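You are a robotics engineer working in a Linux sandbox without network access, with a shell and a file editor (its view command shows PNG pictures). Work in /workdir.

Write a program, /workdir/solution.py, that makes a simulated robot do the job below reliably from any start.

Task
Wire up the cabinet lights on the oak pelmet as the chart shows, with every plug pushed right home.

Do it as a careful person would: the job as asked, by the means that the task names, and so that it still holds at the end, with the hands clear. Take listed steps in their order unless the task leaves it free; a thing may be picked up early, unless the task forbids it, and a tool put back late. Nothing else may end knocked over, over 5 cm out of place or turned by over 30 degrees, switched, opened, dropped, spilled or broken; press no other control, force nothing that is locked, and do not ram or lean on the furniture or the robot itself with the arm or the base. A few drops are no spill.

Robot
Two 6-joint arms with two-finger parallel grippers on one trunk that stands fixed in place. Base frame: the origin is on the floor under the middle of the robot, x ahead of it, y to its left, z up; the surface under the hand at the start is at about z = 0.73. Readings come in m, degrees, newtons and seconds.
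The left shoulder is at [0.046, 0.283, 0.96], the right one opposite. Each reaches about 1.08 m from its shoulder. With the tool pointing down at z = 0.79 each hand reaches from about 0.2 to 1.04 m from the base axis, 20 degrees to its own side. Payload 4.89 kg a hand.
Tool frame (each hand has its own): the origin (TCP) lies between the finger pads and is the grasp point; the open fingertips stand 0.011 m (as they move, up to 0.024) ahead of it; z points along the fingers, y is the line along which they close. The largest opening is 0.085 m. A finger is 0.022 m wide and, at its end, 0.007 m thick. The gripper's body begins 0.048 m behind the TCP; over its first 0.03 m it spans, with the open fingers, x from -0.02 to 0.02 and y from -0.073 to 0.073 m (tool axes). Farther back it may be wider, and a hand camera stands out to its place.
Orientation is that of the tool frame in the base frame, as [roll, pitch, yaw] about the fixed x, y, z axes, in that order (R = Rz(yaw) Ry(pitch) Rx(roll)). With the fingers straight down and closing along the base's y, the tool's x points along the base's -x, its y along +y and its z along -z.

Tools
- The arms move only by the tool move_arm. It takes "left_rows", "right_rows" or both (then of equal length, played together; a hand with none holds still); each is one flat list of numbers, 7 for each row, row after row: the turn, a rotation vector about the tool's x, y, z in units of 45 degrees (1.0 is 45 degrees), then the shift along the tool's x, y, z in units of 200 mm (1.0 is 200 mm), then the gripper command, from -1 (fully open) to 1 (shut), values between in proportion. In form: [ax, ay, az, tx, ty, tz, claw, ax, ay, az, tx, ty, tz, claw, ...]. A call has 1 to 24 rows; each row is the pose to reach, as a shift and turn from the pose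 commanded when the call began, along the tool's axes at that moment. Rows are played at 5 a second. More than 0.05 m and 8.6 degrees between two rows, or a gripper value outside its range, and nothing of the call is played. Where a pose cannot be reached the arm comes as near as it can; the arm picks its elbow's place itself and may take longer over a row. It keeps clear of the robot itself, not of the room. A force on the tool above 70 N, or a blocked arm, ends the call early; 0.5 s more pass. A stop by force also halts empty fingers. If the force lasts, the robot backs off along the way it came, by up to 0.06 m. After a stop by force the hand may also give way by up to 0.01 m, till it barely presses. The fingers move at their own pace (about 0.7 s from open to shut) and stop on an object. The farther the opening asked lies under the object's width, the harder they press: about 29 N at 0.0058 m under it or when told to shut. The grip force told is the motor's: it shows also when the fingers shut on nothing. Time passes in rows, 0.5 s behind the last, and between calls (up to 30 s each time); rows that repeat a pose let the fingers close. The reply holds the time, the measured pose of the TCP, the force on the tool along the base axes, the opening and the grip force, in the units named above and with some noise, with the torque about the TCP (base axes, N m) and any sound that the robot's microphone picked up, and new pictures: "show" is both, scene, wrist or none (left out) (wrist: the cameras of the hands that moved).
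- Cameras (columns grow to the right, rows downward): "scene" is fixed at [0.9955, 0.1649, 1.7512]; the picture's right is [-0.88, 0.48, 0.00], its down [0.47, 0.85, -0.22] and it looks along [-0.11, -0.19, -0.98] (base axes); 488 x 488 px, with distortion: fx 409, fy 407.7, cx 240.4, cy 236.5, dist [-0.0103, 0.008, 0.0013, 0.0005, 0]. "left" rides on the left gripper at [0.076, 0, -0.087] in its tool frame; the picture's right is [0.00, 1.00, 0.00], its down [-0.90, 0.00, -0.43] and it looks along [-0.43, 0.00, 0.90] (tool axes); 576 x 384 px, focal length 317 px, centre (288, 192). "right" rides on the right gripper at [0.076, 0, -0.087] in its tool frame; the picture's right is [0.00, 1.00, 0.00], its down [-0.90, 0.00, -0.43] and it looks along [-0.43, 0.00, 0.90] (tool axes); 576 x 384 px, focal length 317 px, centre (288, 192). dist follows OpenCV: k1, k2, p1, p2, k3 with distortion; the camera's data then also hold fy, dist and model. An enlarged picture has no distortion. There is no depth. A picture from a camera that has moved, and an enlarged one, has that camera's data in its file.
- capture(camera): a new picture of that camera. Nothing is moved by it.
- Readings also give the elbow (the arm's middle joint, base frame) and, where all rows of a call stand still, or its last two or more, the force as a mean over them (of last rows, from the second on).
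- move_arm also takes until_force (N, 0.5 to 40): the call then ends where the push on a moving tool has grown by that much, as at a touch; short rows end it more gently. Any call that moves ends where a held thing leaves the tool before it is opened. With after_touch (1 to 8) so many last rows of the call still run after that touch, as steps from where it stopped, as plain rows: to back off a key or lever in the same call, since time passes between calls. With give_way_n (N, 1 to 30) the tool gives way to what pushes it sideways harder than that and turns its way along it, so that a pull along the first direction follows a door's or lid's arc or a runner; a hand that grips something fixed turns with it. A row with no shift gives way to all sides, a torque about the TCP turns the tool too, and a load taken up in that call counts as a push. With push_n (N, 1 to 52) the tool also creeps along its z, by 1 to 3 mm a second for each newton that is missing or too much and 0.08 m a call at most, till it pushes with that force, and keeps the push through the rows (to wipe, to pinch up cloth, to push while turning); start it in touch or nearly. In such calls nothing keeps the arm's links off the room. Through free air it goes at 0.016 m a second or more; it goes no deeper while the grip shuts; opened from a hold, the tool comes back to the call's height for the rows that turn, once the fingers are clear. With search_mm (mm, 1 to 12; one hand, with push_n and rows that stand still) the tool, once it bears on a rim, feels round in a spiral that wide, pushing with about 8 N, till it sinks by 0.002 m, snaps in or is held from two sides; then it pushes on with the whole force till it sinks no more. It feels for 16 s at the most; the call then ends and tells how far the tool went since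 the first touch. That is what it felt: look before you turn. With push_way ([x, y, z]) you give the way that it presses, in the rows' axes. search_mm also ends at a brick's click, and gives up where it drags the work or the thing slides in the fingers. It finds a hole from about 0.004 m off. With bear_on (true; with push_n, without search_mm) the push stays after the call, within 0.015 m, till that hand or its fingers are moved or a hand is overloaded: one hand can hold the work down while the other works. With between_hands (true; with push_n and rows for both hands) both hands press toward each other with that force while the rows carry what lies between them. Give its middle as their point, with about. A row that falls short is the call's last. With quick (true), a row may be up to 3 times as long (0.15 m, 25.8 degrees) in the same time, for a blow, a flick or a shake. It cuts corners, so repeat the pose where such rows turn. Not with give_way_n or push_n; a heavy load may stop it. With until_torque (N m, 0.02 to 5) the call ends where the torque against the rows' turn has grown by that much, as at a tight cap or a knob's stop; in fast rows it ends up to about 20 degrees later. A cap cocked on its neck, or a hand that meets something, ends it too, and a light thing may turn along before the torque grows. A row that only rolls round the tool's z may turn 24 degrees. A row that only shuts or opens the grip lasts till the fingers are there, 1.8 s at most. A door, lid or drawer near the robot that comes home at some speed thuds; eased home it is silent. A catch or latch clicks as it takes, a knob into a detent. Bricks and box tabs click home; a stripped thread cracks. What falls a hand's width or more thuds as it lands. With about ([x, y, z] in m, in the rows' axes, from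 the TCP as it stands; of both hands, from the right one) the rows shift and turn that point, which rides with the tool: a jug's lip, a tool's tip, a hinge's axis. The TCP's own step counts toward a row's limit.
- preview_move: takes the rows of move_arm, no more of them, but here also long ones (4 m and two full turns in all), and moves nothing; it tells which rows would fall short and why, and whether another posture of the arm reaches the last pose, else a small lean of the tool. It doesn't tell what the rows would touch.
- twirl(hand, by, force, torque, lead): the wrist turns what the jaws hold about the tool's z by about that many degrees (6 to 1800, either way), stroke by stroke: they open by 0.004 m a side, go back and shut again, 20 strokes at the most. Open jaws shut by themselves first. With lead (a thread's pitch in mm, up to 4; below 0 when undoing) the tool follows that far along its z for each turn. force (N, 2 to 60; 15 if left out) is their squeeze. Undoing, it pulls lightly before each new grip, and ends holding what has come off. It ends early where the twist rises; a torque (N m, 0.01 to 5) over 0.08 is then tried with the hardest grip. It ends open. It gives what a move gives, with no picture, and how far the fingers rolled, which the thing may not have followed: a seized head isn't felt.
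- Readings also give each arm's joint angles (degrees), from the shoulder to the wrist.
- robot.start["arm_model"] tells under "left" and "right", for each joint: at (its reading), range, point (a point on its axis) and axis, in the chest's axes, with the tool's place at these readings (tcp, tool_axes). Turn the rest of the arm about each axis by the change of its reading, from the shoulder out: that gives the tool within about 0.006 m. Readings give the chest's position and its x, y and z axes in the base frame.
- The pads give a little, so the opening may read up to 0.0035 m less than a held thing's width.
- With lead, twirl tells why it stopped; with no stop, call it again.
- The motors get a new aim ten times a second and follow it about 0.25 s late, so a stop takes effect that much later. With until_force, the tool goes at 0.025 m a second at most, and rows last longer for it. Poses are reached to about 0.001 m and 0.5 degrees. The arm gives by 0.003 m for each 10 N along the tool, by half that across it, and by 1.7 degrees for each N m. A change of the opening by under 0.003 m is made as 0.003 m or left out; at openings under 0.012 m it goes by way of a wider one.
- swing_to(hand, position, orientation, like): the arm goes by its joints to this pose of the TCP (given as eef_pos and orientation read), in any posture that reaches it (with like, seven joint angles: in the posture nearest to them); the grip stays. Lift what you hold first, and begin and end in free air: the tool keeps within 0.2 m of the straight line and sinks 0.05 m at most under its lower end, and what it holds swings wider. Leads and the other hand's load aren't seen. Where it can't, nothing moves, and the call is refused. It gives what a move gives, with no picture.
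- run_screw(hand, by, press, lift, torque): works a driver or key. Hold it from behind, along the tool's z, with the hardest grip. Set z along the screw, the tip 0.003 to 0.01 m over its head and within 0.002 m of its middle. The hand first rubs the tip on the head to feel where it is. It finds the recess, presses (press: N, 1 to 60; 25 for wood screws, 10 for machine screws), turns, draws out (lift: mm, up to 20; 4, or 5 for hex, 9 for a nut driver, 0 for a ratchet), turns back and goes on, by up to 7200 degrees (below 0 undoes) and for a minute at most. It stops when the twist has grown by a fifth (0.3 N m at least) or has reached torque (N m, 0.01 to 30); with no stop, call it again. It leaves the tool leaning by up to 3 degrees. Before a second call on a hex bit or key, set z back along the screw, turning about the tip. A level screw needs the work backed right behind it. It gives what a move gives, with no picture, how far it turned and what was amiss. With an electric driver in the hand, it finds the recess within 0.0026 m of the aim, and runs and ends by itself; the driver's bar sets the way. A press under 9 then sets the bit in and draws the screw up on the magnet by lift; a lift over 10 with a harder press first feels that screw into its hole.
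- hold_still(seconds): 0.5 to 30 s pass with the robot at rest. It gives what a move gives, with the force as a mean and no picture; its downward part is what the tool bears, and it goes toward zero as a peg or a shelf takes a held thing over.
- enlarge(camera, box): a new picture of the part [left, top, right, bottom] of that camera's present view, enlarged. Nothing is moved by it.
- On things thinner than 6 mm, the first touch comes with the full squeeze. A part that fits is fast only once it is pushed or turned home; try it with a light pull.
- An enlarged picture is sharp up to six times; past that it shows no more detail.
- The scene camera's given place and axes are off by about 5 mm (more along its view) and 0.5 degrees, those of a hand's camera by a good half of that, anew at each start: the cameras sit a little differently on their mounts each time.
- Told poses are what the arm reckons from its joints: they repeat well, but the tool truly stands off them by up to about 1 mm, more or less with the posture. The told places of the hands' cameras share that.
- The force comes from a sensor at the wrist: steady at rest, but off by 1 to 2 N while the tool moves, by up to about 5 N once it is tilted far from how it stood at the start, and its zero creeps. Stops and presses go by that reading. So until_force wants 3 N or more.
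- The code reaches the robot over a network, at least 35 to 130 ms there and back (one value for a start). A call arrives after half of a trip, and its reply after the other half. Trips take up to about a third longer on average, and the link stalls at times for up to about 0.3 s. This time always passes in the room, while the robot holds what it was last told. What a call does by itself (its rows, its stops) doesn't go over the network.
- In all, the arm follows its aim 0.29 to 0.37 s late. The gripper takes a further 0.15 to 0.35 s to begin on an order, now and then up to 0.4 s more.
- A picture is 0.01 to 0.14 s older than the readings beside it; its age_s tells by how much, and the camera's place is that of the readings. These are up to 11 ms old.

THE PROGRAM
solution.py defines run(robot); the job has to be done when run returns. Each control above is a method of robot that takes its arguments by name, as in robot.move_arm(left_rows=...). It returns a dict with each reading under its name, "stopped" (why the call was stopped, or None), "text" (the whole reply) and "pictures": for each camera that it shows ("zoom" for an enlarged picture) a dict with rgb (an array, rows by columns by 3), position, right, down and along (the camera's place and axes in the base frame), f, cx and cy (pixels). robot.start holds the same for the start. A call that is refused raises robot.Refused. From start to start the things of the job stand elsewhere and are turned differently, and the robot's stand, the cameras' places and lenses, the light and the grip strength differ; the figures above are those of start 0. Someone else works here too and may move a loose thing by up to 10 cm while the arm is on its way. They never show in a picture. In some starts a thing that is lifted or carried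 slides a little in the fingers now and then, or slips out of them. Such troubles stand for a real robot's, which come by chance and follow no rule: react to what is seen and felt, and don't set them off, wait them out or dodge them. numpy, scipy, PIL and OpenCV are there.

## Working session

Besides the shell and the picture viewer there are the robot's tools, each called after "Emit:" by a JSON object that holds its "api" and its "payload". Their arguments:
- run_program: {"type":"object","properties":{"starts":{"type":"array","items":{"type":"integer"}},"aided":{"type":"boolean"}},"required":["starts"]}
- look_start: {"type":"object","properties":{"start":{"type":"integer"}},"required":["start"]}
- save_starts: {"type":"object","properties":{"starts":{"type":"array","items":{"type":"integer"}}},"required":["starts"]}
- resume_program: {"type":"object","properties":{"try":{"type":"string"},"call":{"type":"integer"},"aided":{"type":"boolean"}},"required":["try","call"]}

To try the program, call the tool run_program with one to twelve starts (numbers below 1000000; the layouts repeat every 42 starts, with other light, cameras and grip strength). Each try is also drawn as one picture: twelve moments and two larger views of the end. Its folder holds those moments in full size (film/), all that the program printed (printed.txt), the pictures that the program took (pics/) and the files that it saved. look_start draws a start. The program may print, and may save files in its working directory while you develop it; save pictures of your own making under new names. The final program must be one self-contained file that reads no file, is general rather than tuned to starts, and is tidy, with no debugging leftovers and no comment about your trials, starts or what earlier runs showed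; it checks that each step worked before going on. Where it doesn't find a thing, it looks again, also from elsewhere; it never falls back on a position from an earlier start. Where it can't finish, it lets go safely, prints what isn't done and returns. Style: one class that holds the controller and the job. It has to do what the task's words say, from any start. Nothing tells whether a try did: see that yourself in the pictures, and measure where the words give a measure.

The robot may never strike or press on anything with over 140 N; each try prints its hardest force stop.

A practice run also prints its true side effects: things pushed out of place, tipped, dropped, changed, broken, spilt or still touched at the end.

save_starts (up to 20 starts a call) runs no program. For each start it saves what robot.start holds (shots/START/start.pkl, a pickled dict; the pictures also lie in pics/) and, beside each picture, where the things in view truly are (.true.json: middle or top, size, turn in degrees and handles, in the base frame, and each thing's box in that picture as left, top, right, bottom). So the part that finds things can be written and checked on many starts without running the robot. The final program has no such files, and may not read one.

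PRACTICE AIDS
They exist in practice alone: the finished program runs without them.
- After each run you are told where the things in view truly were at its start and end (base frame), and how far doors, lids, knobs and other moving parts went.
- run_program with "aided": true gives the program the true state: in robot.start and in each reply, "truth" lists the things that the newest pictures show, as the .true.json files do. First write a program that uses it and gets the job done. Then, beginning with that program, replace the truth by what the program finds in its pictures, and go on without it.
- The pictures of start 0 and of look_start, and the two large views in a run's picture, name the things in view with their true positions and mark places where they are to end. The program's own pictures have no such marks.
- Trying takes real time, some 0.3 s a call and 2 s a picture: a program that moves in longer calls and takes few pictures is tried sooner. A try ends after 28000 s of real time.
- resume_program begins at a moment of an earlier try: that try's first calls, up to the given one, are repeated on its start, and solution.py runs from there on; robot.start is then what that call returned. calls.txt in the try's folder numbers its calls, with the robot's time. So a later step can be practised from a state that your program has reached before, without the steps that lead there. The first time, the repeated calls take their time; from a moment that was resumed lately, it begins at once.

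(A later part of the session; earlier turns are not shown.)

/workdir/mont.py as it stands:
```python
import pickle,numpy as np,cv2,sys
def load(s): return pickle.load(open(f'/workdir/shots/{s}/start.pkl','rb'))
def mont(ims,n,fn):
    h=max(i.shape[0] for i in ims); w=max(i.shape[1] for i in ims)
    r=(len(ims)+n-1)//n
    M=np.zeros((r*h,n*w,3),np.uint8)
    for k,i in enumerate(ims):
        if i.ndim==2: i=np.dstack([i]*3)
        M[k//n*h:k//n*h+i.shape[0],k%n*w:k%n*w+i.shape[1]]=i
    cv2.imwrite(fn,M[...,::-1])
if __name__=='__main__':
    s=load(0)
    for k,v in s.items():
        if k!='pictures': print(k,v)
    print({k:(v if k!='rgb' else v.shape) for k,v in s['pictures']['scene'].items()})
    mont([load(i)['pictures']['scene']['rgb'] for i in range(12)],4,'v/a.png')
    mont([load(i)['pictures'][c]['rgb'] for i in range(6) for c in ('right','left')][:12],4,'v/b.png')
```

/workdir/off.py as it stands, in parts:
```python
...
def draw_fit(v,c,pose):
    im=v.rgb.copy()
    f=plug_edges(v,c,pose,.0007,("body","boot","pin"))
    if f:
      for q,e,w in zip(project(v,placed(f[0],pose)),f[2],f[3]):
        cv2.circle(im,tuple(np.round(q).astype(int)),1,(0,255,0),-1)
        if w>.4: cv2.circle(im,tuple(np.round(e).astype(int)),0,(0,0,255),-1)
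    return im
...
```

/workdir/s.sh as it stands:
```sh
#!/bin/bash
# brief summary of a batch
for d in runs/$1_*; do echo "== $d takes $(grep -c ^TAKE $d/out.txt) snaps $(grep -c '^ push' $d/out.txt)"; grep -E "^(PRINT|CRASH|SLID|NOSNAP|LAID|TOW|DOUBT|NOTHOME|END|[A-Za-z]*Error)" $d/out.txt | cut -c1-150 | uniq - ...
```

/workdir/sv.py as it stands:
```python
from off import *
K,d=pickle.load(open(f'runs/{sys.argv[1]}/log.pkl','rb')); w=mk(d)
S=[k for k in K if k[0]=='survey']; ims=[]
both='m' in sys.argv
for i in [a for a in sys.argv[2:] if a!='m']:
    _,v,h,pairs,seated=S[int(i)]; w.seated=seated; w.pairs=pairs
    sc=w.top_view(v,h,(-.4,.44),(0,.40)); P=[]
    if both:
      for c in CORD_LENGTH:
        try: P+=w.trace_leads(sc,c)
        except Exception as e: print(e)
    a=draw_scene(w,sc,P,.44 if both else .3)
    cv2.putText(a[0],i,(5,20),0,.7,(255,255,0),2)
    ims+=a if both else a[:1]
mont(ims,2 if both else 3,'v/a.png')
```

Emit:
{"api": "run_program", "payload": {"starts": [1,2,4,36]}}

```text
start 1: the program ran to its end; ended at 684 s after 435 calls; force stops 0; side effects: none; picture: runs/013_start1/film.png
truly, at the start (base frame, m): red supply lead middle [0.581, -0.534, 0.733]; red supply plug middle [0.632, -0.453, 0.736], turned 78.0 degrees; red supply plug middle [0.593, -0.439, 0.736], turned 58.0 degrees; red supply lead middle [0.647, -0.266, 0.733]; red supply plug middle [0.68, -0.176, 0.736], turned 90.0 degrees; red supply plug middle [0.638, -0.171, 0.736], turned 69.0 degrees; white lamp lead middle [0.779, -0.202, 0.732]; white lamp plug middle [0.809, -0.071, 0.736], turned 95.0 degrees; white lamp plug middle [0.767, -0.068, 0.736], turned 85.0 degrees; white lamp lead middle [0.737, 0.21, 0.732]; white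 lamp plug middle [0.802, 0.091, 0.736], turned 144.0 degrees; white lamp plug middle [0.763, 0.079, 0.736], turned 117.0 degrees; white lamp lead middle [0.676, 0.145, 0.733]; white lamp plug middle [0.676, 0.012, 0.736], turned 25.0 degrees; white lamp plug middle [0.634, 0.015, 0.736], turned -2.0 degrees; wiring chart middle [0.32, -0.137, 0.863], turned 88.0 degrees
truly, at the end (base frame, m): red supply lead middle [0.67, -0.329, 0.747]; red supply plug middle [0.578, -0.298, 0.76], turned 172.0 degrees; red supply plug middle [0.578, -0.36, 0.76], turned -178.0 degrees; red supply lead middle [0.67, -0.226, 0.746]; red supply plug middle [0.578, -0.198, 0.76], turned 143.0 degrees; red supply plug middle [0.578, -0.252, 0.76], turned 140.0 degrees; white lamp lead middle [0.708, -0.033, 0.742]; white lamp plug middle [0.576, 0.003, 0.76], turned 49.0 degrees; white lamp plug middle [0.577, -0.066, 0.76], turned -16.0 degrees; white lamp lead middle [0.62, 0.007, 0.751]; white lamp plug middle [0.576, 0.082, 0.76], turned -84.0 degrees; white lamp plug middle [0.576, -0.154, 0.76], turned -161.0 degrees; white lamp lead middle [0.623, 0.031, 0.76]; white lamp plug middle [0.576, -0.11, 0.76], turned -159.0 degrees; white lamp plug middle [0.576, 0.161, 0.76], turned 144.0 degrees; wiring chart middle [0.32, -0.137, 0.863], turned 88.0 degrees

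start 2: the program ran to its end; ended at 739 s after 433 calls; force stops 0; side effects: none; picture: runs/013_start2/film.png
truly, at the start (base frame, m): red supply lead middle [0.753, -0.395, 0.733]; red supply plug middle [0.741, -0.3, 0.736], turned 117.0 degrees; red supply plug middle [0.702, -0.314, 0.736], turned 97.0 degrees; red supply lead middle [0.699, -0.162, 0.733]; red supply plug middle [0.676, -0.07, 0.736], turned 124.0 degrees; red supply plug middle [0.639, -0.089, 0.736], turned 104.0 degrees; white lamp lead middle [0.79, -0.145, 0.732]; white lamp plug middle [0.768, -0.013, 0.736], turned 117.0 degrees; white lamp plug middle [0.728, -0.026, 0.736], turned 107.0 degrees; white lamp lead middle [0.692, 0.211, 0.732]; white lamp plug middle [0.79, 0.119, 0.736], turned 134.0 degrees; white lamp plug middle [0.757, 0.094, 0.736], turned 129.0 degrees; white lamp lead middle [0.609, 0.15, 0.732]; white lamp plug middle [0.64, 0.024, 0.736], turned 98.0 degrees; white lamp plug middle [0.599, 0.014, 0.736], turned 115.0 degrees; oak oil bottle middle [0.737, -0.573, 0.783], turned 90.0 degrees
truly, at the end (base frame, m): red supply lead middle [0.669, -0.233, 0.746]; red supply plug middle [0.578, -0.198, 0.76], turned -165.0 degrees; red supply plug middle [0.578, -0.26, 0.76], turned 136.0 degrees; red supply lead middle [0.67, -0.126, 0.746]; red supply plug middle [0.578, -0.098, 0.76], turned -116.0 degrees; red supply plug middle [0.578, -0.152, 0.76], turned -4.0 degrees; white lamp lead middle [0.689, 0.125, 0.745]; white lamp plug middle [0.576, 0.261, 0.76], turned 163.0 degrees; white lamp plug middle [0.576, -0.01, 0.76], turned -67.0 degrees; white lamp lead middle [0.676, 0.126, 0.743]; white lamp plug middle [0.576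, 0.034, 0.76], turned -167.0 degrees; white lamp plug middle [0.576, 0.103, 0.76], turned 15.0 degrees; white lamp lead middle [0.694, 0.059, 0.74]; white lamp plug middle [0.576, -0.054, 0.76], turned 172.0 degrees; white lamp plug middle [0.577, 0.182, 0.76], turned 158.0 degrees; wiring chart middle [0.33, -0.012, 0.863], turned 89.0 degrees

start 4: the program ran to its end; ended at 585 s after 393 calls; force stops 0; side effects: none; picture: runs/013_start4/film.png
truly, at the start (base frame, m): red supply lead middle [0.967, -0.252, 0.733]; red supply plug middle [0.977, -0.157, 0.736], turned 105.0 degrees; red supply plug middle [0.935, -0.163, 0.736], turned 84.0 degrees; red supply lead middle [0.713, -0.274, 0.733]; red supply plug middle [0.779, -0.205, 0.736], turned 67.0 degrees; red supply plug middle [0.743, -0.183, 0.736], turned 46.0 degrees; white lamp lead middle [0.794, -0.067, 0.736]; white lamp plug middle [0.749, 0.042, 0.736], turned 115.0 degrees; white lamp plug middle [0.707, 0.038, 0.736], turned 118.0 degrees; white lamp lead middle [0.895, 0.164, 0.732]; white lamp plug middle [0.88, 0.031, 0.736], turned 81.0 degrees; white lamp plug middle [0.84, 0.042, 0.736], turned 76.0 degrees; white lamp lead middle [0.758, 0.068, 0.732]; white lamp plug middle [0.796, -0.063, 0.736], turned -124.0 degrees; white lamp plug middle [0.754, -0.065, 0.736], turned -49.0 degrees; wiring chart middle [0.429, -0.081, 0.863], turned 88.0 degrees
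truly, at the end (base frame, m): red supply lead middle [0.77, -0.279, 0.747]; red supply plug middle [0.679, -0.248, 0.761], turned 177.0 degrees; red supply plug middle [0.678, -0.31, 0.76], turned -156.0 degrees; red supply lead middle [0.77, -0.176, 0.747]; red supply plug middle [0.678, -0.148, 0.76], turned -177.0 degrees; red supply plug middle [0.678, -0.202, 0.76], turned -176.0 degrees; white lamp lead middle [0.778, 0.055, 0.745]; white lamp plug middle [0.676, 0.053, 0.76], turned -51.0 degrees; white lamp plug middle [0.676, -0.016, 0.76], turned -37.0 degrees; white lamp lead middle [0.766, 0.094, 0.747]; white lamp plug middle [0.676, -0.06, 0.76], turned 98.0 degrees; white lamp plug middle [0.676, 0.211, 0.76], turned -139.0 degrees; white lamp lead middle [0.783, 0.027, 0.744]; white lamp plug middle [0.676, -0.104, 0.76], turned 139.0 degrees; white lamp plug middle [0.676, 0.132, 0.76], turned -6.0 degrees; wiring chart middle [0.429, -0.081, 0.863], turned 88.0 degrees

start 36: the program ran to its end; ended at 716 s after 449 calls; force stops 0; side effects: none; picture: runs/013_start36/film.png
truly, at the start (base frame, m): red supply lead middle [0.446, 0.286, 0.733]; red supply plug middle [0.472, 0.194, 0.736], turned -155.0 degrees; red supply plug middle [0.509, 0.215, 0.736], turned -61.0 degrees; red supply lead middle [0.626, 0.222, 0.733]; red supply plug middle [0.612, 0.127, 0.736], turned -78.0 degrees; red supply plug middle [0.654, 0.131, 0.736], turned -99.0 degrees; white lamp lead middle [0.509, 0.175, 0.732]; white lamp plug middle [0.489, 0.042, 0.736], turned -70.0 degrees; white lamp plug middle [0.531, 0.043, 0.736], turned -91.0 degrees; white lamp lead middle [0.639, -0.252, 0.734]; white lamp plug middle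 [0.547, -0.156, 0.736], turned -60.0 degrees; white lamp plug middle [0.582, -0.128, 0.736], turned -54.0 degrees; white lamp lead middle [0.617, -0.233, 0.732]; white lamp plug middle [0.639, -0.1, 0.736], turned 82.0 degrees; white lamp plug middle [0.679, -0.113, 0.736], turned -73.0 degrees
truly, at the end (base frame, m): red supply lead middle [0.63, 0.229, 0.747]; red supply plug middle [0.721, 0.198, 0.761], turned -5.0 degrees; red supply plug middle [0.721, 0.26, 0.76], turned -5.0 degrees; red supply lead middle [0.63, 0.126, 0.746]; red supply plug middle [0.722, 0.098, 0.76], turned 46.0 degrees; red supply plug middle [0.722, 0.152, 0.76], turned -175.0 degrees; white lamp lead middle [0.593, -0.079, 0.743]; white lamp plug middle [0.724, -0.103, 0.76], turned -171.0 degrees; white lamp plug middle [0.724, -0.034, 0.76], turned -31.0 degrees; white lamp lead middle [0.63, -0.123, 0.749]; white lamp plug middle [0.724, 0.01, 0.76], turned 115.0 degrees; white lamp plug middle [0.724, -0.261, 0.76], turned 34.0 degrees; white lamp lead middle [0.654, -0.095, 0.743]; white lamp plug middle [0.724, -0.182, 0.76], turned 76.0 degrees; white lamp plug middle [0.724, 0.054, 0.76], turned -122.0 degrees
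```

```bash
cd /workdir && ./s.sh 013; for s in 1 2 4 36; do echo == $s; grep "^ inspect" runs/013_start$s/out.txt | tail -10 | cut -c9-60 | paste - - ; done; ls runs/013_start1/pics | tail -3
```

```text
== runs/013_start1 takes 10 snaps 10
      1 NOSNAP [-5.  -0.2  0.2] [ 0.3  1.2 -0. ] False [-4.5  0.1  0.7] [-0.   2.9 -0.3] False
      1 NOTHOME 7 [-4.3  0.4  2. ] [-1.8  3.5 -0.6] 82
      1 TOW right [254. 165.] [351.  86.] 1.5
      1 NOSNAP [-6.2 -0.4  0.7] [-0.1  1.1 -0. ] False [-5.2 -0.4  1.4] [0.1 2.9 0.1] False
      1 NOTHOME 8 [-4.8  0.   0.1] [2.1 2.9 0.4] 109
      1 PRINT All leads are plugged in as the chart shows.
      1 END 684.2 [ 0.565  -0.1191  0.7299] [-0.0024  1.     -0.    ]
     10 'heard': 'snap' 
== runs/013_start2 takes 10 snaps 10
      1 NOSNAP [-2.6  0.5  2.3] [-0.1  1.1 -0.2] False [-1.8  0.8  2.7] [-0.2  3.3 -0.5] False
      1 NOTHOME 2 [-2.8  0.5  2.2] [-2.2  4.2 -0.8] 11
      1 TOW left [130.  49.] [118. 174.] 3.8
      1 NOSNAP [-5.3  0.2  0.6] [0.2 0.6 0.3] False [-1.  -0.   1.8] [0.3 1.3 0.4] False
      1 NOTHOME 5 [-3.6 -0.2  1. ] [2.2 1.7 0.7] 98
      1 PRINT All leads are plugged in as the chart shows.
      1 END 738.7 [ 0.5651 -0.0188  0.7298] [0.0003 1.     0.    ]
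     10 'heard': 'snap' 
== runs/013_start36 takes 13 snaps 10
      1 PRINT Trying again: the right arm has no clear way.
      1 PRINT Trying again: the socket is out of reach.
      1 DOUBT 4 True
      2 PRINT Trying again: something is in the fingers' way.
      1 TOW right [229. 112.] [337. 222.] 3.3
      1 PRINT All leads are plugged in as the chart shows.
      1 END 715.9 [0.7346 0.0193 0.7301] [ 0.0003 -1.     -0.    ]
     10 'heard': 'snap' 
== runs/013_start4 takes 10 snaps 10
      1 PRINT Trying again: the socket is out of reach.
      1 DOUBT 8 True
      1 PRINT All leads are plugged in as the chart shows.
      1 END 585.0 [ 0.6653 -0.0694  0.7305] [-0.0002  1.     -0.    ]
     10 'heard': 'snap' 
== 1
 0 [ 0.1  0.1 -0.3] [ 0.1  0.2 -0. ] 115	 1 [-0.2  0.1 -0.1] [-0.1 -0.9 -0.1] 118
 2 [ 0.   0.1 -0.1] [ 0.6 -1.2 -0.1] 121	 3 [-0.2 -0.2 -0.4] [-0.1 -0.7 -0. ] 124
 4 [-0.6 -0.2 -0.3] [-0.1 -2.2  0.3] 127	 5 [-0.4 -0.2 -0.2] [ 0.2 -2.9  0. ] 130
 6 [-1.2  0.   0.7] [ 0.5 -0.6  0.1] 133	 7 [-1.1 -0.4 -1. ] [-3.4  0.7 -0.5] 136
 8 [-1.2 -0.   0.4] [ 0.4  0.  -0.2] 139	 9 [-0.7  0.2  1.9] [ 0.6 -9.2 -0. ] 142
== 2
 0 [-0.8 -0.1  0.8] [-0.  -5.1  0.2] 114	 1 [-0.7  0.   1.1] [-0.1 -4.6  0.1] 117
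 2 [-0.9  0.2 -0.1] [-0.2 -1.4  0.1] 120	 3 [-0.9 -0.   0.2] [-0.8 -1.   0.1] 123
 4 [-0.7  0.1 -0. ] [-0.9 -1.2  0.1] 126	 5 [-0.6  0.1 -0.4] [-0.7 -4.7  0.3] 129
 6 [-0.1  0.1  2.2] [0.3 1.1 0.4] 132	 7 [-0.4  0.2  2.2] [0.1 1.5 0.2] 135
 8 [-1.2  0.   0.6] [-0.8  0.  -0.2] 138	 9 [-0.4 -0.1  1.5] [ -2.8 -12.5   0. ] 141
== 4
 0 [-0.2 -0.3  0.2] [ 0.1 -1.   0. ] 103	 1 [-0.9  0.   0.7] [0.7 2.1 0.4] 106
 2 [-0.4  0.1  0.1] [ 0.2 -0.6 -0. ] 109	 3 [-0.6 -0.1  0.3] [-0.1 -1.4  0.1] 112
 4 [-0.4  0.1 -0.2] [-0.2 -1.7  0. ] 115	 5 [-0.9 -0.2  0. ] [-1.4 -2.5  0.6] 118
 6 [-0.8 -0.1  0.1] [-0.2 -2.8  0.3] 121	 7 [-0.5  0.1  0.6] [ 0.2 -0.1  0.1] 124
 8 [-0.4  0.2 -0.3] [ 0.5 -1.1 -0.5] 127	 9 [ 0.1 -0.3  1.3] [-0.9 -9.9  0.1] 130
== 36
 0 [-0.4  0.1  0. ] [ 0.2 -1.5  0. ] 116	 1 [-0.4  0.   0.5] [ 0.1  1.  -0. ] 119
 2 [-0.   0.2  0.2] [-0.2 -3.9 -0.1] 122	 3 [-0.   0.2  0.1] [-0.4 -1.6 -0.1] 125
 4 [-0.4 -0.1  0.2] [ 0.3 -1.8  0.3] 128	 5 [-0.1 -0.3  0.4] [-0.1 -3.3  0.2] 131
 6 [-0.4 -0.2  0.4] [-0.  -1.8  0.1] 134	 7 [-0.4  0.2  0. ] [-0.4 -1.  -0. ] 137
 8 [-0.4  0.3  0.1] [ 0.1 -1.6 -0.3] 140	 9 [0.3 0.8 2.3] [-0.3  1.3 -0.1] 143
478_zoom.png
480_zoom.json
480_zoom.png
```

```bash
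cd /workdir && sed -i 's/,.0007,("body","boot","pin"))/,.0007)/' off.py && cat > fv.py <<'E'
from off import *
ims=[]; C={}
for a in sys.argv[1:]:
    if '_' in a: K,d=pickle.load(open(f'runs/{a}/log.pkl','rb')); continue
    _,views,c,g,aa,k,r=K[int(a.rstrip('*'))]
    for v in (views if a.endswith('*') else views[-1:]):
        im=cv2.resize(draw_fit(v,c,r[0]),(480,320),interpolation=cv2.INTER_AREA); cv2.putText(im,a+' %.2f'%r[1],(5,20),0,.6,(255,255,0),2); ims.append(im)
mont(ims,3,'v/a.png')
E
python3 fv.py 013_start1 133 136 139 142 013_start2 141 132 013_start4 106 013_start36 119 143
```

```text
(no output)
```

View /workdir/v/a.png

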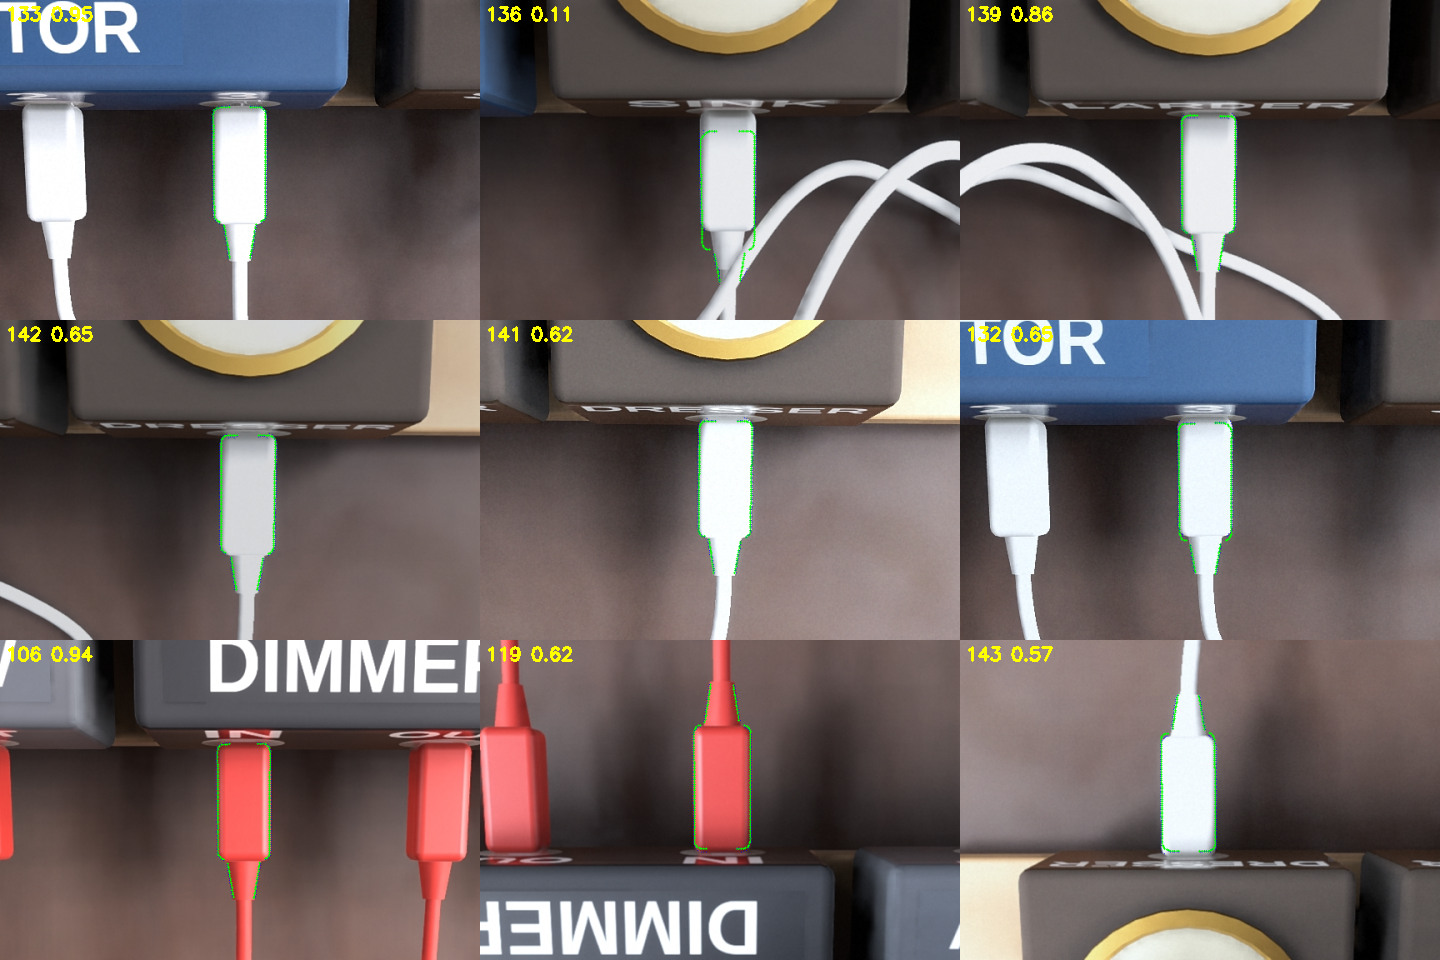

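```bash
cd /workdir && for s in 1 2 4 36; do echo == $s; grep -E "^TAKE|^ took|^ push|^NOSNAP|^ inspect|^NOTHOME|^PRINT" runs/013_start$s/out.txt | head -n -11 | sed -E 's/^TAKE (\w+) .*-> ([0-9]) (\w).*/\n\2\3/; s/^ took ([0-9.]+) \w+ (\[[^]]*\]) \[ *[-0-9.]+ +([-0-9.]+) [^]]*\] ([0-9.]+)/\2 \3 \4/; s/^ (push|inspect)/ \1/; s/ +/ /g' | tr '\n' '~' | sed 's/~~/\n/g; s/~/ /g' | cut -c1-330; done
```

```text
== 1
 2r [ 5.9 0. 19.6] -0.1 0.0124   push [-0.5 0.2 -0.5] [ 0.2 0.8 -0.3] True [-0.6 0.2 0. ] [ 0.1 1.3 -0.4] True  inspect 2 [-0.3 0.2 -0.1] [ 0.4 0.4 -0.4] 9
3r [ 5.6 0. 19.4] 0.1 0.0124   push [-0.3 -0.4 -0.1] [0.3 0.7 0.4] True [-0.3 -0.4 -0.1] [0.2 1.1 0.4] True  inspect 3 [-0.4 -0.3 -0.2] [0.2 0.2 0.2] 19
1r [ 6.2 0. 19.2] 0. 0.0124   push [-4.3 0. -0.2] [0.1 0.1 0.4] False [-0.2 -0.2 0.1] [ 0.1 1.3 -0. ] True  inspect 1 [-0.1 0.1 -0.2] [ 0.4 -0.2 0. ] 29
0r [11.1 0. 23.3] -9.9 0.0124   push [-0.1 0.1 -0.3] [ 0.2 0.8 -0.1] True [ 0.1 0.1 -0.1] [ 0.2 1.4 -0.1] True  inspect 0 [-0.1 0.2 -0.2] [ 0.1 0.2 -0.1] 39
9l [ 5.8 0. 19. ] 0.1 0.0124   push [-1.4 -0.2 0.6] [0.1 0.9 0.1] True [-1.4 -0.1 0.7] [ 0.3 1.7 -0. ] True  inspect 9 [-0.9 0. 2.1] [ 0.6 -8. 0.2] 49
5r [ 5.9 0. 19.5] -0.3 0.0124   push [-4.1 -0.3 0.3] [-0.2 0.7 0.1] False [-0.4 -0.4 0.8] [-0.3 1.2 -0.2] True  inspect 5 [ 0.2 -0.1 2.1] [-0.9 8.1 -0. ] 59
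6r [ 6.3 0. 19.8] 0. 0.0124   push [-5.3 -0.2 0. ] [ 0. 0.9 -0.3] False [-0.9 0. 0.1] [-0.1 1.5 -0.3] True  inspect 6 [-0.7 0. 1.1] [ 0.1 -6. -0.4] 69
7r [ 5.9 0. 19.5] -0.1 0.0124  NOSNAP [-5. -0.2 0.2] [ 0.3 1.2 -0. ] False [-4.5 0.1 0.7] [-0. 2.9 -0.3] False NOTHOME 7 [-4.3 0.4 2. ] [-1.8 3.5 -0.6] 82  push [-4.4 -0.1 0.7] [ 0.1 0.2 -0. ] False [-0.2 0. 0.9] [-0. 0.8 -0. ] True  inspect 7 [-0. 0.1 1.9] [-0.1 1.2 -0.1] 85
4l [-6. 0. 19.8] 0.2 0.0124   push [-1.6 -0.2 -0.4] [ 0.2 0.5 -0. ] True [-1.1 -0.4 -0.1] [0.4 1.2 0.2] True  inspect 4 [-0.9 -0.2 0.1] [0. 1. 0.4] 96
8l [-5.4 0. 19.8] -0.1 0.0124 retreat NOSNAP [-6.2 -0.4 0.7] [-0.1 1.1 -0. ] False [-5.2 -0.4 1.4] [0.1 2.9 0.1] False NOTHOME 8 [-4.8 0. 0.1] [2.1 2.9 0.4] 109  push [-4.8 0.2 -0.9] [ 0.1 0.3 -0.2] False [-0.5 -0.1 -0.7] [ 0.1 0.5 -0. ] True  inspect 8 [-0.6 0. 1.8] [ 0.4 0.7 -0.2] 112 
== 2
 2r [ 6. 0. 19.1] 0.2 0.0124  NOSNAP [-2.6 0.5 2.3] [-0.1 1.1 -0.2] False [-1.8 0.8 2.7] [-0.2 3.3 -0.5] False NOTHOME 2 [-2.8 0.5 2.2] [-2.2 4.2 -0.8] 11  push [-2.8 0. 0.4] [-0. -0.4 -0.3] False [-0.8 0.2 0.9] [ 0.1 0.4 -0.3] True  inspect 2 [-0.7 0.2 0.2] [-0.6 -5.4 -0.1] 14
3r [ 6. -0. 19.3] 0.1 0.0124   push [-6. 0.2 0. ] [-0.2 0.2 0.1] False [-1.1 -0.3 0. ] [-0.5 0.6 0. ] True  inspect 3 [-0.6 -0. 0.5] [-1.3 -5.1 0. ] 24
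0r [ 6.1 -0. 19.6] -0.1 0.0124   push [-5.9 -0.2 0.9] [0.3 0.6 0.3] False [-1.3 -0.1 1. ] [0.4 1.1 0.4] True  inspect 0 [-1.3 0. 0.8] [ 0.5 -0.4 0.3] 34
1r [ 6.3 -0. 19.3] -0.3 0.0124 retreat  push [-1.1 0.3 0.4] [-0.3 0.8 0.3] True [-1.2 0.3 0.6] [-0.3 1.2 0.2] True  inspect 1 [-0.9 -0.1 0.8] [-0.9 -4.8 -0. ] 44
4l [ 6.1 0. 19.7] 0.1 0.0124   push [-1.3 -0.2 0.7] [-0. 0.4 0.2] True [-1.1 -0.1 0.8] [0.1 0.9 0.3] True  inspect 4 [-0.9 -0.1 -0.6] [-0.4 1.6 0.5] 54
8l [ 6. -0. 19.] 0. 0.0124   push [-2.2 0.1 0.5] [-0.1 0.7 0.1] True [-1.4 0.1 0.7] [-0. 1.2 0.2] True  inspect 8 [-0.9 0.1 1.2] [-1. -0.5 0.1] 65
6l [10.9 0. 20.6] 0. 0.0124   push [-0.9 0. -0.5] [0.2 1. 0.3] True [-0.7 0. -0.3] [0.2 1.4 0.3] True  inspect 6 [-0.3 0. 1.5] [-0.4 6.8 0.2] 75
7l [-6.2 0. 22.5] 0. 0.0124   push [-5.3 0.1 0.2] [-0.4 0.6 -0.2] False [-0.4 0.5 0.3] [-0.2 1.2 0. ] True  inspect 7 [-0.2 -0. 2.3] [-0.3 1.6 0.1] 85
5l [ 6.6 -0. 18.8] 0.3 0.0124 retreat NOSNAP [-5.3 0.2 0.6] [0.2 0.6 0.3] False [-1. -0. 1.8] [0.3 1.3 0.4] False NOTHOME 5 [-3.6 -0.2 1. ] [2.2 1.7 0.7] 98  push [-3.6 -0.2 0.4] [-0. 0. 0.1] False [-0.6 -0.2 0.7] [0.1 0.5 0.2] True  inspect 5 [-0.1 0. 2.4] [ 0.1 10.4 0.6] 101
9l [ 6.4 0. 19.3] 0. 0.0124   push [-1. 0.3 0.6] [-0. 0.7 -0.1] True [-1. 0.3 0.8] [0.1 1.5 0. ] True  inspect 9 [0.1 0.2 1.6] [ -1. -11.4 0.3] 111 
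== 4
 2r [ 4.7 0. 19.9] -0.1 0.0124   push [-0.6 0.2 0.2] [ 0. 0.8 -0. ] True [-0.6 0.2 0.4] [-0. 1.4 -0. ] True  inspect 2 [-0.5 -0.1 0. ] [0.3 0.1 0.1] 9
3r [ 6.2 0. 19.7] -0.4 0.0124   push [-2.5 -0.4 0. ] [0. 0.4 0.1] False [-0.7 -0.3 -0. ] [0. 0.9 0.1] True  inspect 3 [-0.4 -0.2 0.1] [ 0.2 -0.8 0.2] 19
9l [ 6.3 -0. 18.9] 0. 0.0124   push [ 0.1 -0.3 -0.2] [-0. 0.6 -0.2] True [-0. -0.4 0. ] [ 0.1 0.9 -0.2] True  inspect 9 [ 0.1 -0. 2. ] [ 0.3 1.7 -0. ] 29
5l [-6.2 0. 21.3] 0.2 0.0124   push [ 0.1 0.2 -0.2] [-0.1 0.3 0.1] True [0.1 0.2 0.1] [-0. 0.9 0.1] True  inspect 5 [-1.3 0.1 0.6] [-1.8 -6.3 0.1] 39
6r [10.6 -0. 21.1] -0.1 0.0124   push [-0.8 0. -0.1] [-0.1 0.6 -0. ] True [-0.8 -0. 0.1] [-0.1 1.1 -0.1] True  inspect 6 [-0.9 0.4 0.1] [-0.1 -1.9 -0.1] 49
7r [ 5.7 -0. 22.6] 0.1 0.0124 retreat  push [-4.9 0. 0.5] [-0.1 0.8 0.1] False [3. 0.2 1. ] [-0.1 0.9 0.1] True  inspect 7 [-1. 0.3 1.2] [-0.3 0.4 -0.1] 59
8r [ 5.2 0. 19.9] -0.2 0.0124   push [-0.5 -0.5 0.5] [-0.2 0.7 -0.3] True [-0.6 -0.4 0.6] [-0.3 1.3 -0.5] True PRINT Trying again: the socket is out of reach.  inspect 8 [0.2 0.1 2. ] [-0.3 2.4 -0.3] 70
4r [ 5.7 -0. 19.4] -0.1 0.0124   push [-0.6 -0.1 -0.1] [-0. 0.8 -0. ] True [-0.6 -0.1 0.1] [-0.1 1.4 -0.1] True  inspect 4 [-0.7 0.1 -0.2] [-0.1 -4.1 0.1] 80
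0r [ 6.1 0. 21.2] -0.1 0.0124   push [-0.7 -0.1 -0. ] [-0. 0.7 -0.2] True [-0.7 -0.1 0.1] [-0.1 1.3 -0.2] True  inspect 0 [-0.3 -0. 0.1] [ 0. -0.1 -0.1] 90
1r [ 6.5 -0. 22.6] -9.8 0.0124   push [-5.2 -0.4 0.1] [0.1 1.4 0.2] False [-1. -0.4 0.4] [0.1 2.5 0.1] True  inspect 1 [-0.6 -0.4 0.5] [-0.1 1.7 0.3] 100 
== 36
 2l [-6.2 0. 19.9] -0. 0.0124   push [-4. 0. -0.5] [ 0.2 0.1 -0.1] False [ 0.7 -0.1 -1.1] [ 0.2 0.4 -0.1] True  inspect 2 [-0.1 0.2 -0.3] [ 0.4 -2.9 0. ] 9
3l [-6.4 -0. 19. ] -0.1 0.0124   push [ 0.2 0.1 -0.5] [-0.4 0.5 -0.3] True [ 0.3 -0. -0.6] [-0.3 0.7 -0.3] True  inspect 3 [ 0. -0.1 0.2] [-0.1 -1.2 -0.1] 19
0l [-5.5 -0. 19.4] -0.1 0.0124 retreat  push [-4.1 0.1 0.2] [0.3 1.3 0.1] False [-0. -0.1 -0.2] [0.3 1.5 0.1] True  inspect 0 [-0.4 -0.1 0.1] [0.4 0.7 0.1] 29
1l [-6.1 -0. 22.7] 0.2 0.0124   push [-4.7 -0.3 0.8] [ 0.4 0.8 -0. ] False [ 0.2 -0.3 0.6] [ 0.3 0.8 -0. ] True  inspect 1 [-0.4 -0.1 0.6] [0.4 1. 0.1] 39
4r PRINT Trying again: the right arm has no clear way.
8r [-5.6 -0. 19.9] 0.1 0.0124   push [-4.5 0.1 0.3] [ 0.3 0.6 -0. ] False [-0.2 0.2 0.4] [ 0.3 0.8 -0. ] True  inspect 8 [-0.1 0.3 2.7] [0.3 1.6 0. ] 51
4r [-6.3 -0. 19.3] -0. 0.0124   push [-0.4 -0.2 0.4] [0. 0.3 0.1] True [-0.3 -0.2 0.2] [-0.1 0.7 0.1] True PRINT Trying again: the socket is out of reach.  inspect 4 [-0.3 0.1 0.1] [ 0.1 -0.9 -0. ] 62
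7r PRINT Trying again: something is in the fingers' way.
6r PRINT Trying again: something is in the fingers' way.
7r [ 6.1 -0. 18.8] 0.1 0.0124   push [-4.9 0.1 0.7] [-0.1 0.5 0.3] False [ 0.4 0. -0.3] [-0.3 1. 0.2] True  inspect 7 [0.3 0.3 2.3] [ 0. 0.9 -0. ] 84
6r [-5.5 -0. 20.3] 0.2 0.0124   push [-5. 0.1 0.3] [-0.1 1.2 0.1] False [-0.7 0.2 0.5] [-0.2 1.4 0.1] True  inspect 6 [-0.6 0. 0.2] [-0. -0.6 -0. ] 94
5r [-6. -0. 18.8] -0.2 0.0124   push [-4.3 -0.3 0.2] [-0.1 0.9 -0. ] False [-1. -0.2 0.6] [-0.3 1.9 -0. ] True  inspect 5 [-0.4 0.1 0.8] [-1.1 1.7 -0.1] 104
9r [-6. -0. 20.3] 0.2 0.0124   push [-5.3 0.3 0.3] [-0.1 -2.2 -0.3] False [ 1.6 0.3 -1.7] [-0.3 -1.1 -0.1] True  inspect 9 [-0.4 0.4 -0.2] [ 2.2 -0.3 0.1] 113 
```

```bash
cd /workdir && grep -B9 "fingers' way" runs/013_start36/out.txt | grep -vE "seen|survey" | cut -c1-210; python3 sv.py 013_start36 4 8 9 10 11 12; cp v/a.png v/b.png;  python3 sv.py 013_start1 6 7 8 9 10; python3 -c "
import cv2,numpy as np
cv2.imwrite('v/a.png',np.vstack([cv2.imread('v/b.png'),cv2.imread('v/a.png')]))"
```

```text
TAKE white [162. 155.] -> 7 right 2.2 True
  fit 64 1 [ 578.9 -142.1  736.1] [ -0.1   0.  123.4] 0.95 | tool [ 40.8   0.1 112.9] [ 179.7    0.  -178.5]
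  fit 65 2 [ 579.  -142.2  737.1] [ -0.1   2.6 123.4] 0.97 | tool [-5.7  0.5 43.1] [-179.7   -2.8 -179.9]
  fit 66 2 [ 579.  -142.2  737.1] [ -0.1   2.7 123.4] 0.97 | tool [-5.7  0.5 43. ] [-179.7   -2.9 -179.9]
  fit 67 2 [ 579.  -142.2  737.1] [ -0.1   2.7 123.4] 0.97 | tool [-5.7  0.5 43. ] [-179.7   -2.9 -179.9]
  fit 68 2 [ 578.9 -142.   736.4] [ -0.2   0.  123.4] 0.97 | tool [-5.9  0.5 43.8] [-179.8   -0.2 -179.9]
   # 283 418.2 right {'until_force': 4} stopped in row 11 (right hand): the force on the tool changed by as much as [0.5823, -0.1471, 0.7598] [179.7, 0.0, -56.5] [0.2, -0.2, 1.5] 0.0265 {'stopped in row 11 (rig
PRINT Trying again: something is in the fingers' way.
TAKE white [176. 184.] -> 6 right 2.3 True
  fit 70 1 [ 550.5 -156.3  736.1] [  0.1  -0.  127.4] 0.95 | tool [ 41.6   1.6 113. ] [-179.7   -0.1 -177.5]
  fit 71 2 [ 550.5 -156.4  736.6] [  0.1   0.6 127.4] 0.97 | tool [-6.7  0.3 44.6] [-179.8   -0.8 -179.9]
  fit 72 2 [ 550.5 -156.4  736.6] [  0.1   0.7 127.4] 0.97 | tool [-6.7  0.3 44.5] [-179.8   -0.9 -179.9]
  fit 73 2 [ 550.5 -156.4  736.6] [  0.1   0.8 127.4] 0.97 | tool [-6.7  0.3 44.5] [-179.8   -1.  -179.9]
  fit 74 2 [ 550.5 -156.3  736.3] [  0.1  -0.  127.4] 0.97 | tool [-6.8  0.3 44.9] [-179.8   -0.2 -179.9]
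   # 298 441.5 right {'until_force': 4} stopped in row 11 (right hand): the force on the tool changed by as much as [0.5543, -0.1606, 0.7601] [179.9, -0.2, -52.5] [0.7, -0.4, 0.9] 0.0265 {'stopped in row 11 (ri
PRINT Trying again: something is in the fingers' way.
```

View /workdir/v/a.png

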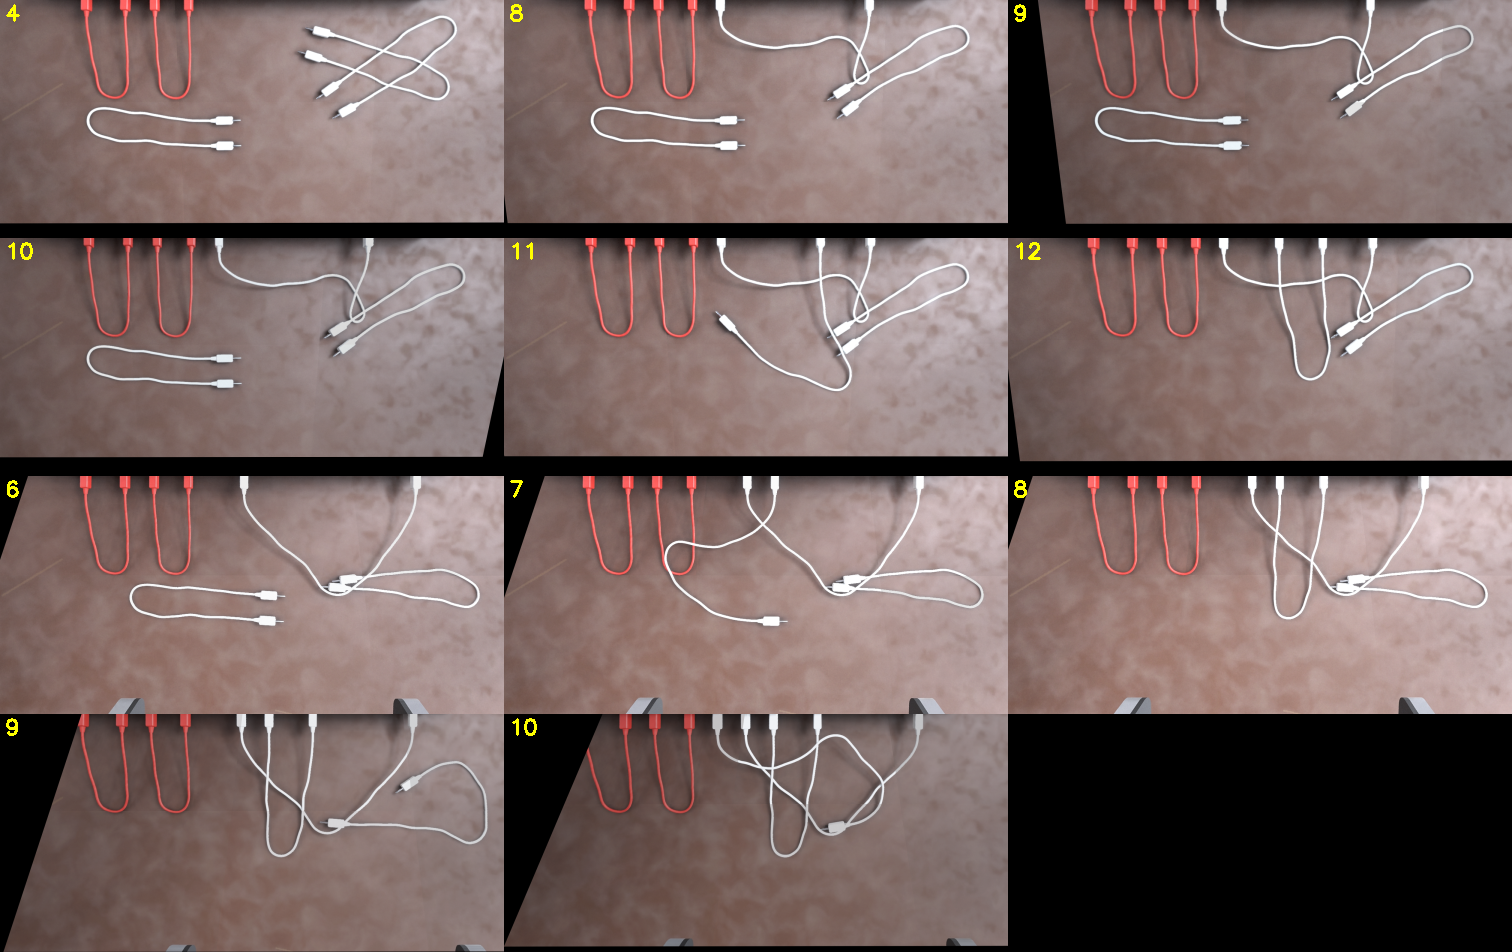

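```bash
cd /workdir && grep -h "until_force': 4}" runs/01[23]_*/out.txt | sed -E 's/the force on the tool changed by as much as//; s/\{.stopped.*//' | cut -c1-190; grep -A12 "^TOW" runs/013_start36/out.txt | sed -E 's/the force on the tool changed by as much as//; s/\{.stopped.*//'| cut -c1-190; python3 fv.py 013_start36 68* 74*
```

```text
   # 315 555.6 left {'until_force': 4} stopped in row 9 (left hand):  w [0.7436, 0.1092, 0.7674] [179.8, 0.0, -50.1] [-0.9, 0.2, 1.6] 0.0192 
   # 342 607.6 left {'until_force': 4}  [0.7438, 0.1089, 0.7763] [-179.9, -0.1, -50.4] [-0.4, 0.1, -0.4] 0.0192 {'hardest press of base, trunk or arm so far': '80 N', 'stops so far': 1}
   # 343 609.6 left {'until_force': 4} stopped in row 7 (left hand):  w [0.7439, 0.1089, 0.7673] [-179.9, -0.1, -50.4] [-0.4, -0.1, 1.3] 0.0192 {'hardest press of base, trunk or arm so far':
   # 369 650.0 right {'until_force': 4} stopped in row 10 (right hand):  [0.7442, 0.1102, 0.7667] [-179.7, -0.4, -50.2] [-0.8, -0.9, 1.4] 0.0196 {'hardest press of base, trunk or arm so far'
   # 386 678.2 left {'until_force': 4} stopped in row 10 (left hand):   [0.7448, 0.1088, 0.7666] [-179.9, 0.3, -50.4] [-0.9, -0.2, 1.8] 0.0196 {'hardest press of base, trunk or arm so far': 
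   # 402 705.4 left {'until_force': 4} stopped in row 10 (left hand):   [0.7441, 0.1085, 0.767] [179.9, -0.2, -50.2] [-0.5, -0.5, 1.7] 0.0188 {'hardest press of base, trunk or arm so far': '
   # 458 792.3 left {'until_force': 4}  [0.7441, 0.1086, 0.776] [-179.9, 0.2, -57.9] [-0.3, 0.0, -0.5] 0.0188 {'hardest press of base, trunk or arm so far': '80 N', 'stops so far': 1}
   # 459 794.5 left {'until_force': 4} stopped in row 7 (left hand):  w [0.7448, 0.1085, 0.7669] [-179.9, 0.2, -50.8] [-0.6, 0.0, 1.5] 0.0188 {'hardest press of base, trunk or arm so far': '
   # 474 818.3 left {'until_force': 4} stopped in row 10 (left hand):   [0.744, 0.1086, 0.767] [179.9, -0.2, -50.6] [-0.5, 0.1, 1.8] 0.0188 {'hardest press of base, trunk or arm so far': '80
   # 333 496.8 right {'until_force': 4}  [0.7302, 0.1346, 0.7546] [-179.9, 0.2, -85.1] [-0.1, -0.4, 0.3] 0.0168 {}
   # 338 510.5 right {'until_force': 4}  [0.6499, 0.2315, 0.759] [-180.0, -0.1, -58.8] [-0.4, -0.1, 0.1] 0.0027 {}
   # 254 408.9 left {'until_force': 4}  [0.615, 0.1103, 0.7548] [-179.7, 0.2, -143.1] [-0.1, -0.1, -0.1] 0.0172 {}
   # 259 422.9 left {'until_force': 4}  [0.7394, 0.0998, 0.7589] [-179.9, 0.1, -157.9] [-0.8, 0.2, 0.0] 0.0027 {}
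   # 283 418.2 right {'until_force': 4} stopped in row 11 (right hand):  [0.5823, -0.1471, 0.7598] [179.7, 0.0, -56.5] [0.2, -0.2, 1.5] 0.0265 
   # 298 441.5 right {'until_force': 4} stopped in row 11 (right hand):  [0.5543, -0.1606, 0.7601] [179.9, -0.2, -52.5] [0.7, -0.4, 0.9] 0.0265 
   # 365 566.7 right {'until_force': 4}  [0.6228, -0.2095, 0.7555] [180.0, 0.2, 124.8] [0.4, -0.1, 0.4] 0.0167 {}
   # 370 581.5 right {'until_force': 4}  [0.5122, -0.3174, 0.7586] [179.8, 0.1, 62.1] [0.3, -0.2, 0.5] 0.0027 {}
TOW right [229. 112.] [337. 222.] 3.3
   # 363 561.7 right {}  [0.6231, -0.2094, 0.8455] [180.0, 0.2, 124.8] [-0.5, 0.3, 0.5] 0.0167 {}
   # 364 563.3 right {}  [0.6224, -0.2094, 0.7854] [180.0, 0.2, 124.8] [0.1, -0.1, 0.4] 0.0167 {}
   # 365 566.7 right {'until_force': 4}  [0.6228, -0.2095, 0.7555] [180.0, 0.2, 124.8] [0.4, -0.1, 0.4] 0.0167 {}
   # 366 568.3 right {}  [0.6231, -0.2094, 0.7557] [-179.8, 0.0, 125.2] [0.1, -0.3, 0.3] 0.0027 {}
   # 367 570.2 right {}  [0.6228, -0.2095, 0.8051] [-179.8, 0.0, 125.2] [0.0, 0.0, -0.7] 0.0027 {}
   # 368 575.9 right {'until_force': 5}  [0.5372, -0.2934, 0.8] [-179.9, -0.2, 76.0] [0.5, -0.1, -0.2] 0.0027 {}
   # 369 578.3 right {'until_force': 5}  [0.5122, -0.3176, 0.7996] [179.8, 0.1, 62.0] [0.3, -0.1, 0.0] 0.0027 {}
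   # 370 581.5 right {'until_force': 4}  [0.5122, -0.3174, 0.7586] [179.8, 0.1, 62.1] [0.3, -0.2, 0.5] 0.0027 {}
   # 371 583.0 right {}  [0.5122, -0.3175, 0.7586] [180.0, -0.4, 62.1] [0.2, 0.1, 0.5] 0.0208 {}
   # 372 584.8 right {}  [0.5119, -0.3167, 0.8455] [180.0, -0.4, 62.1] [0.1, 0.0, -0.1] 0.0208 {}
survey 13 right call 380 t 589.3 [0, 1, 2, 3, 4, 6, 7, 8]
  seen white (201,202,99)>1:inf (268,175,44)>0:inf
```

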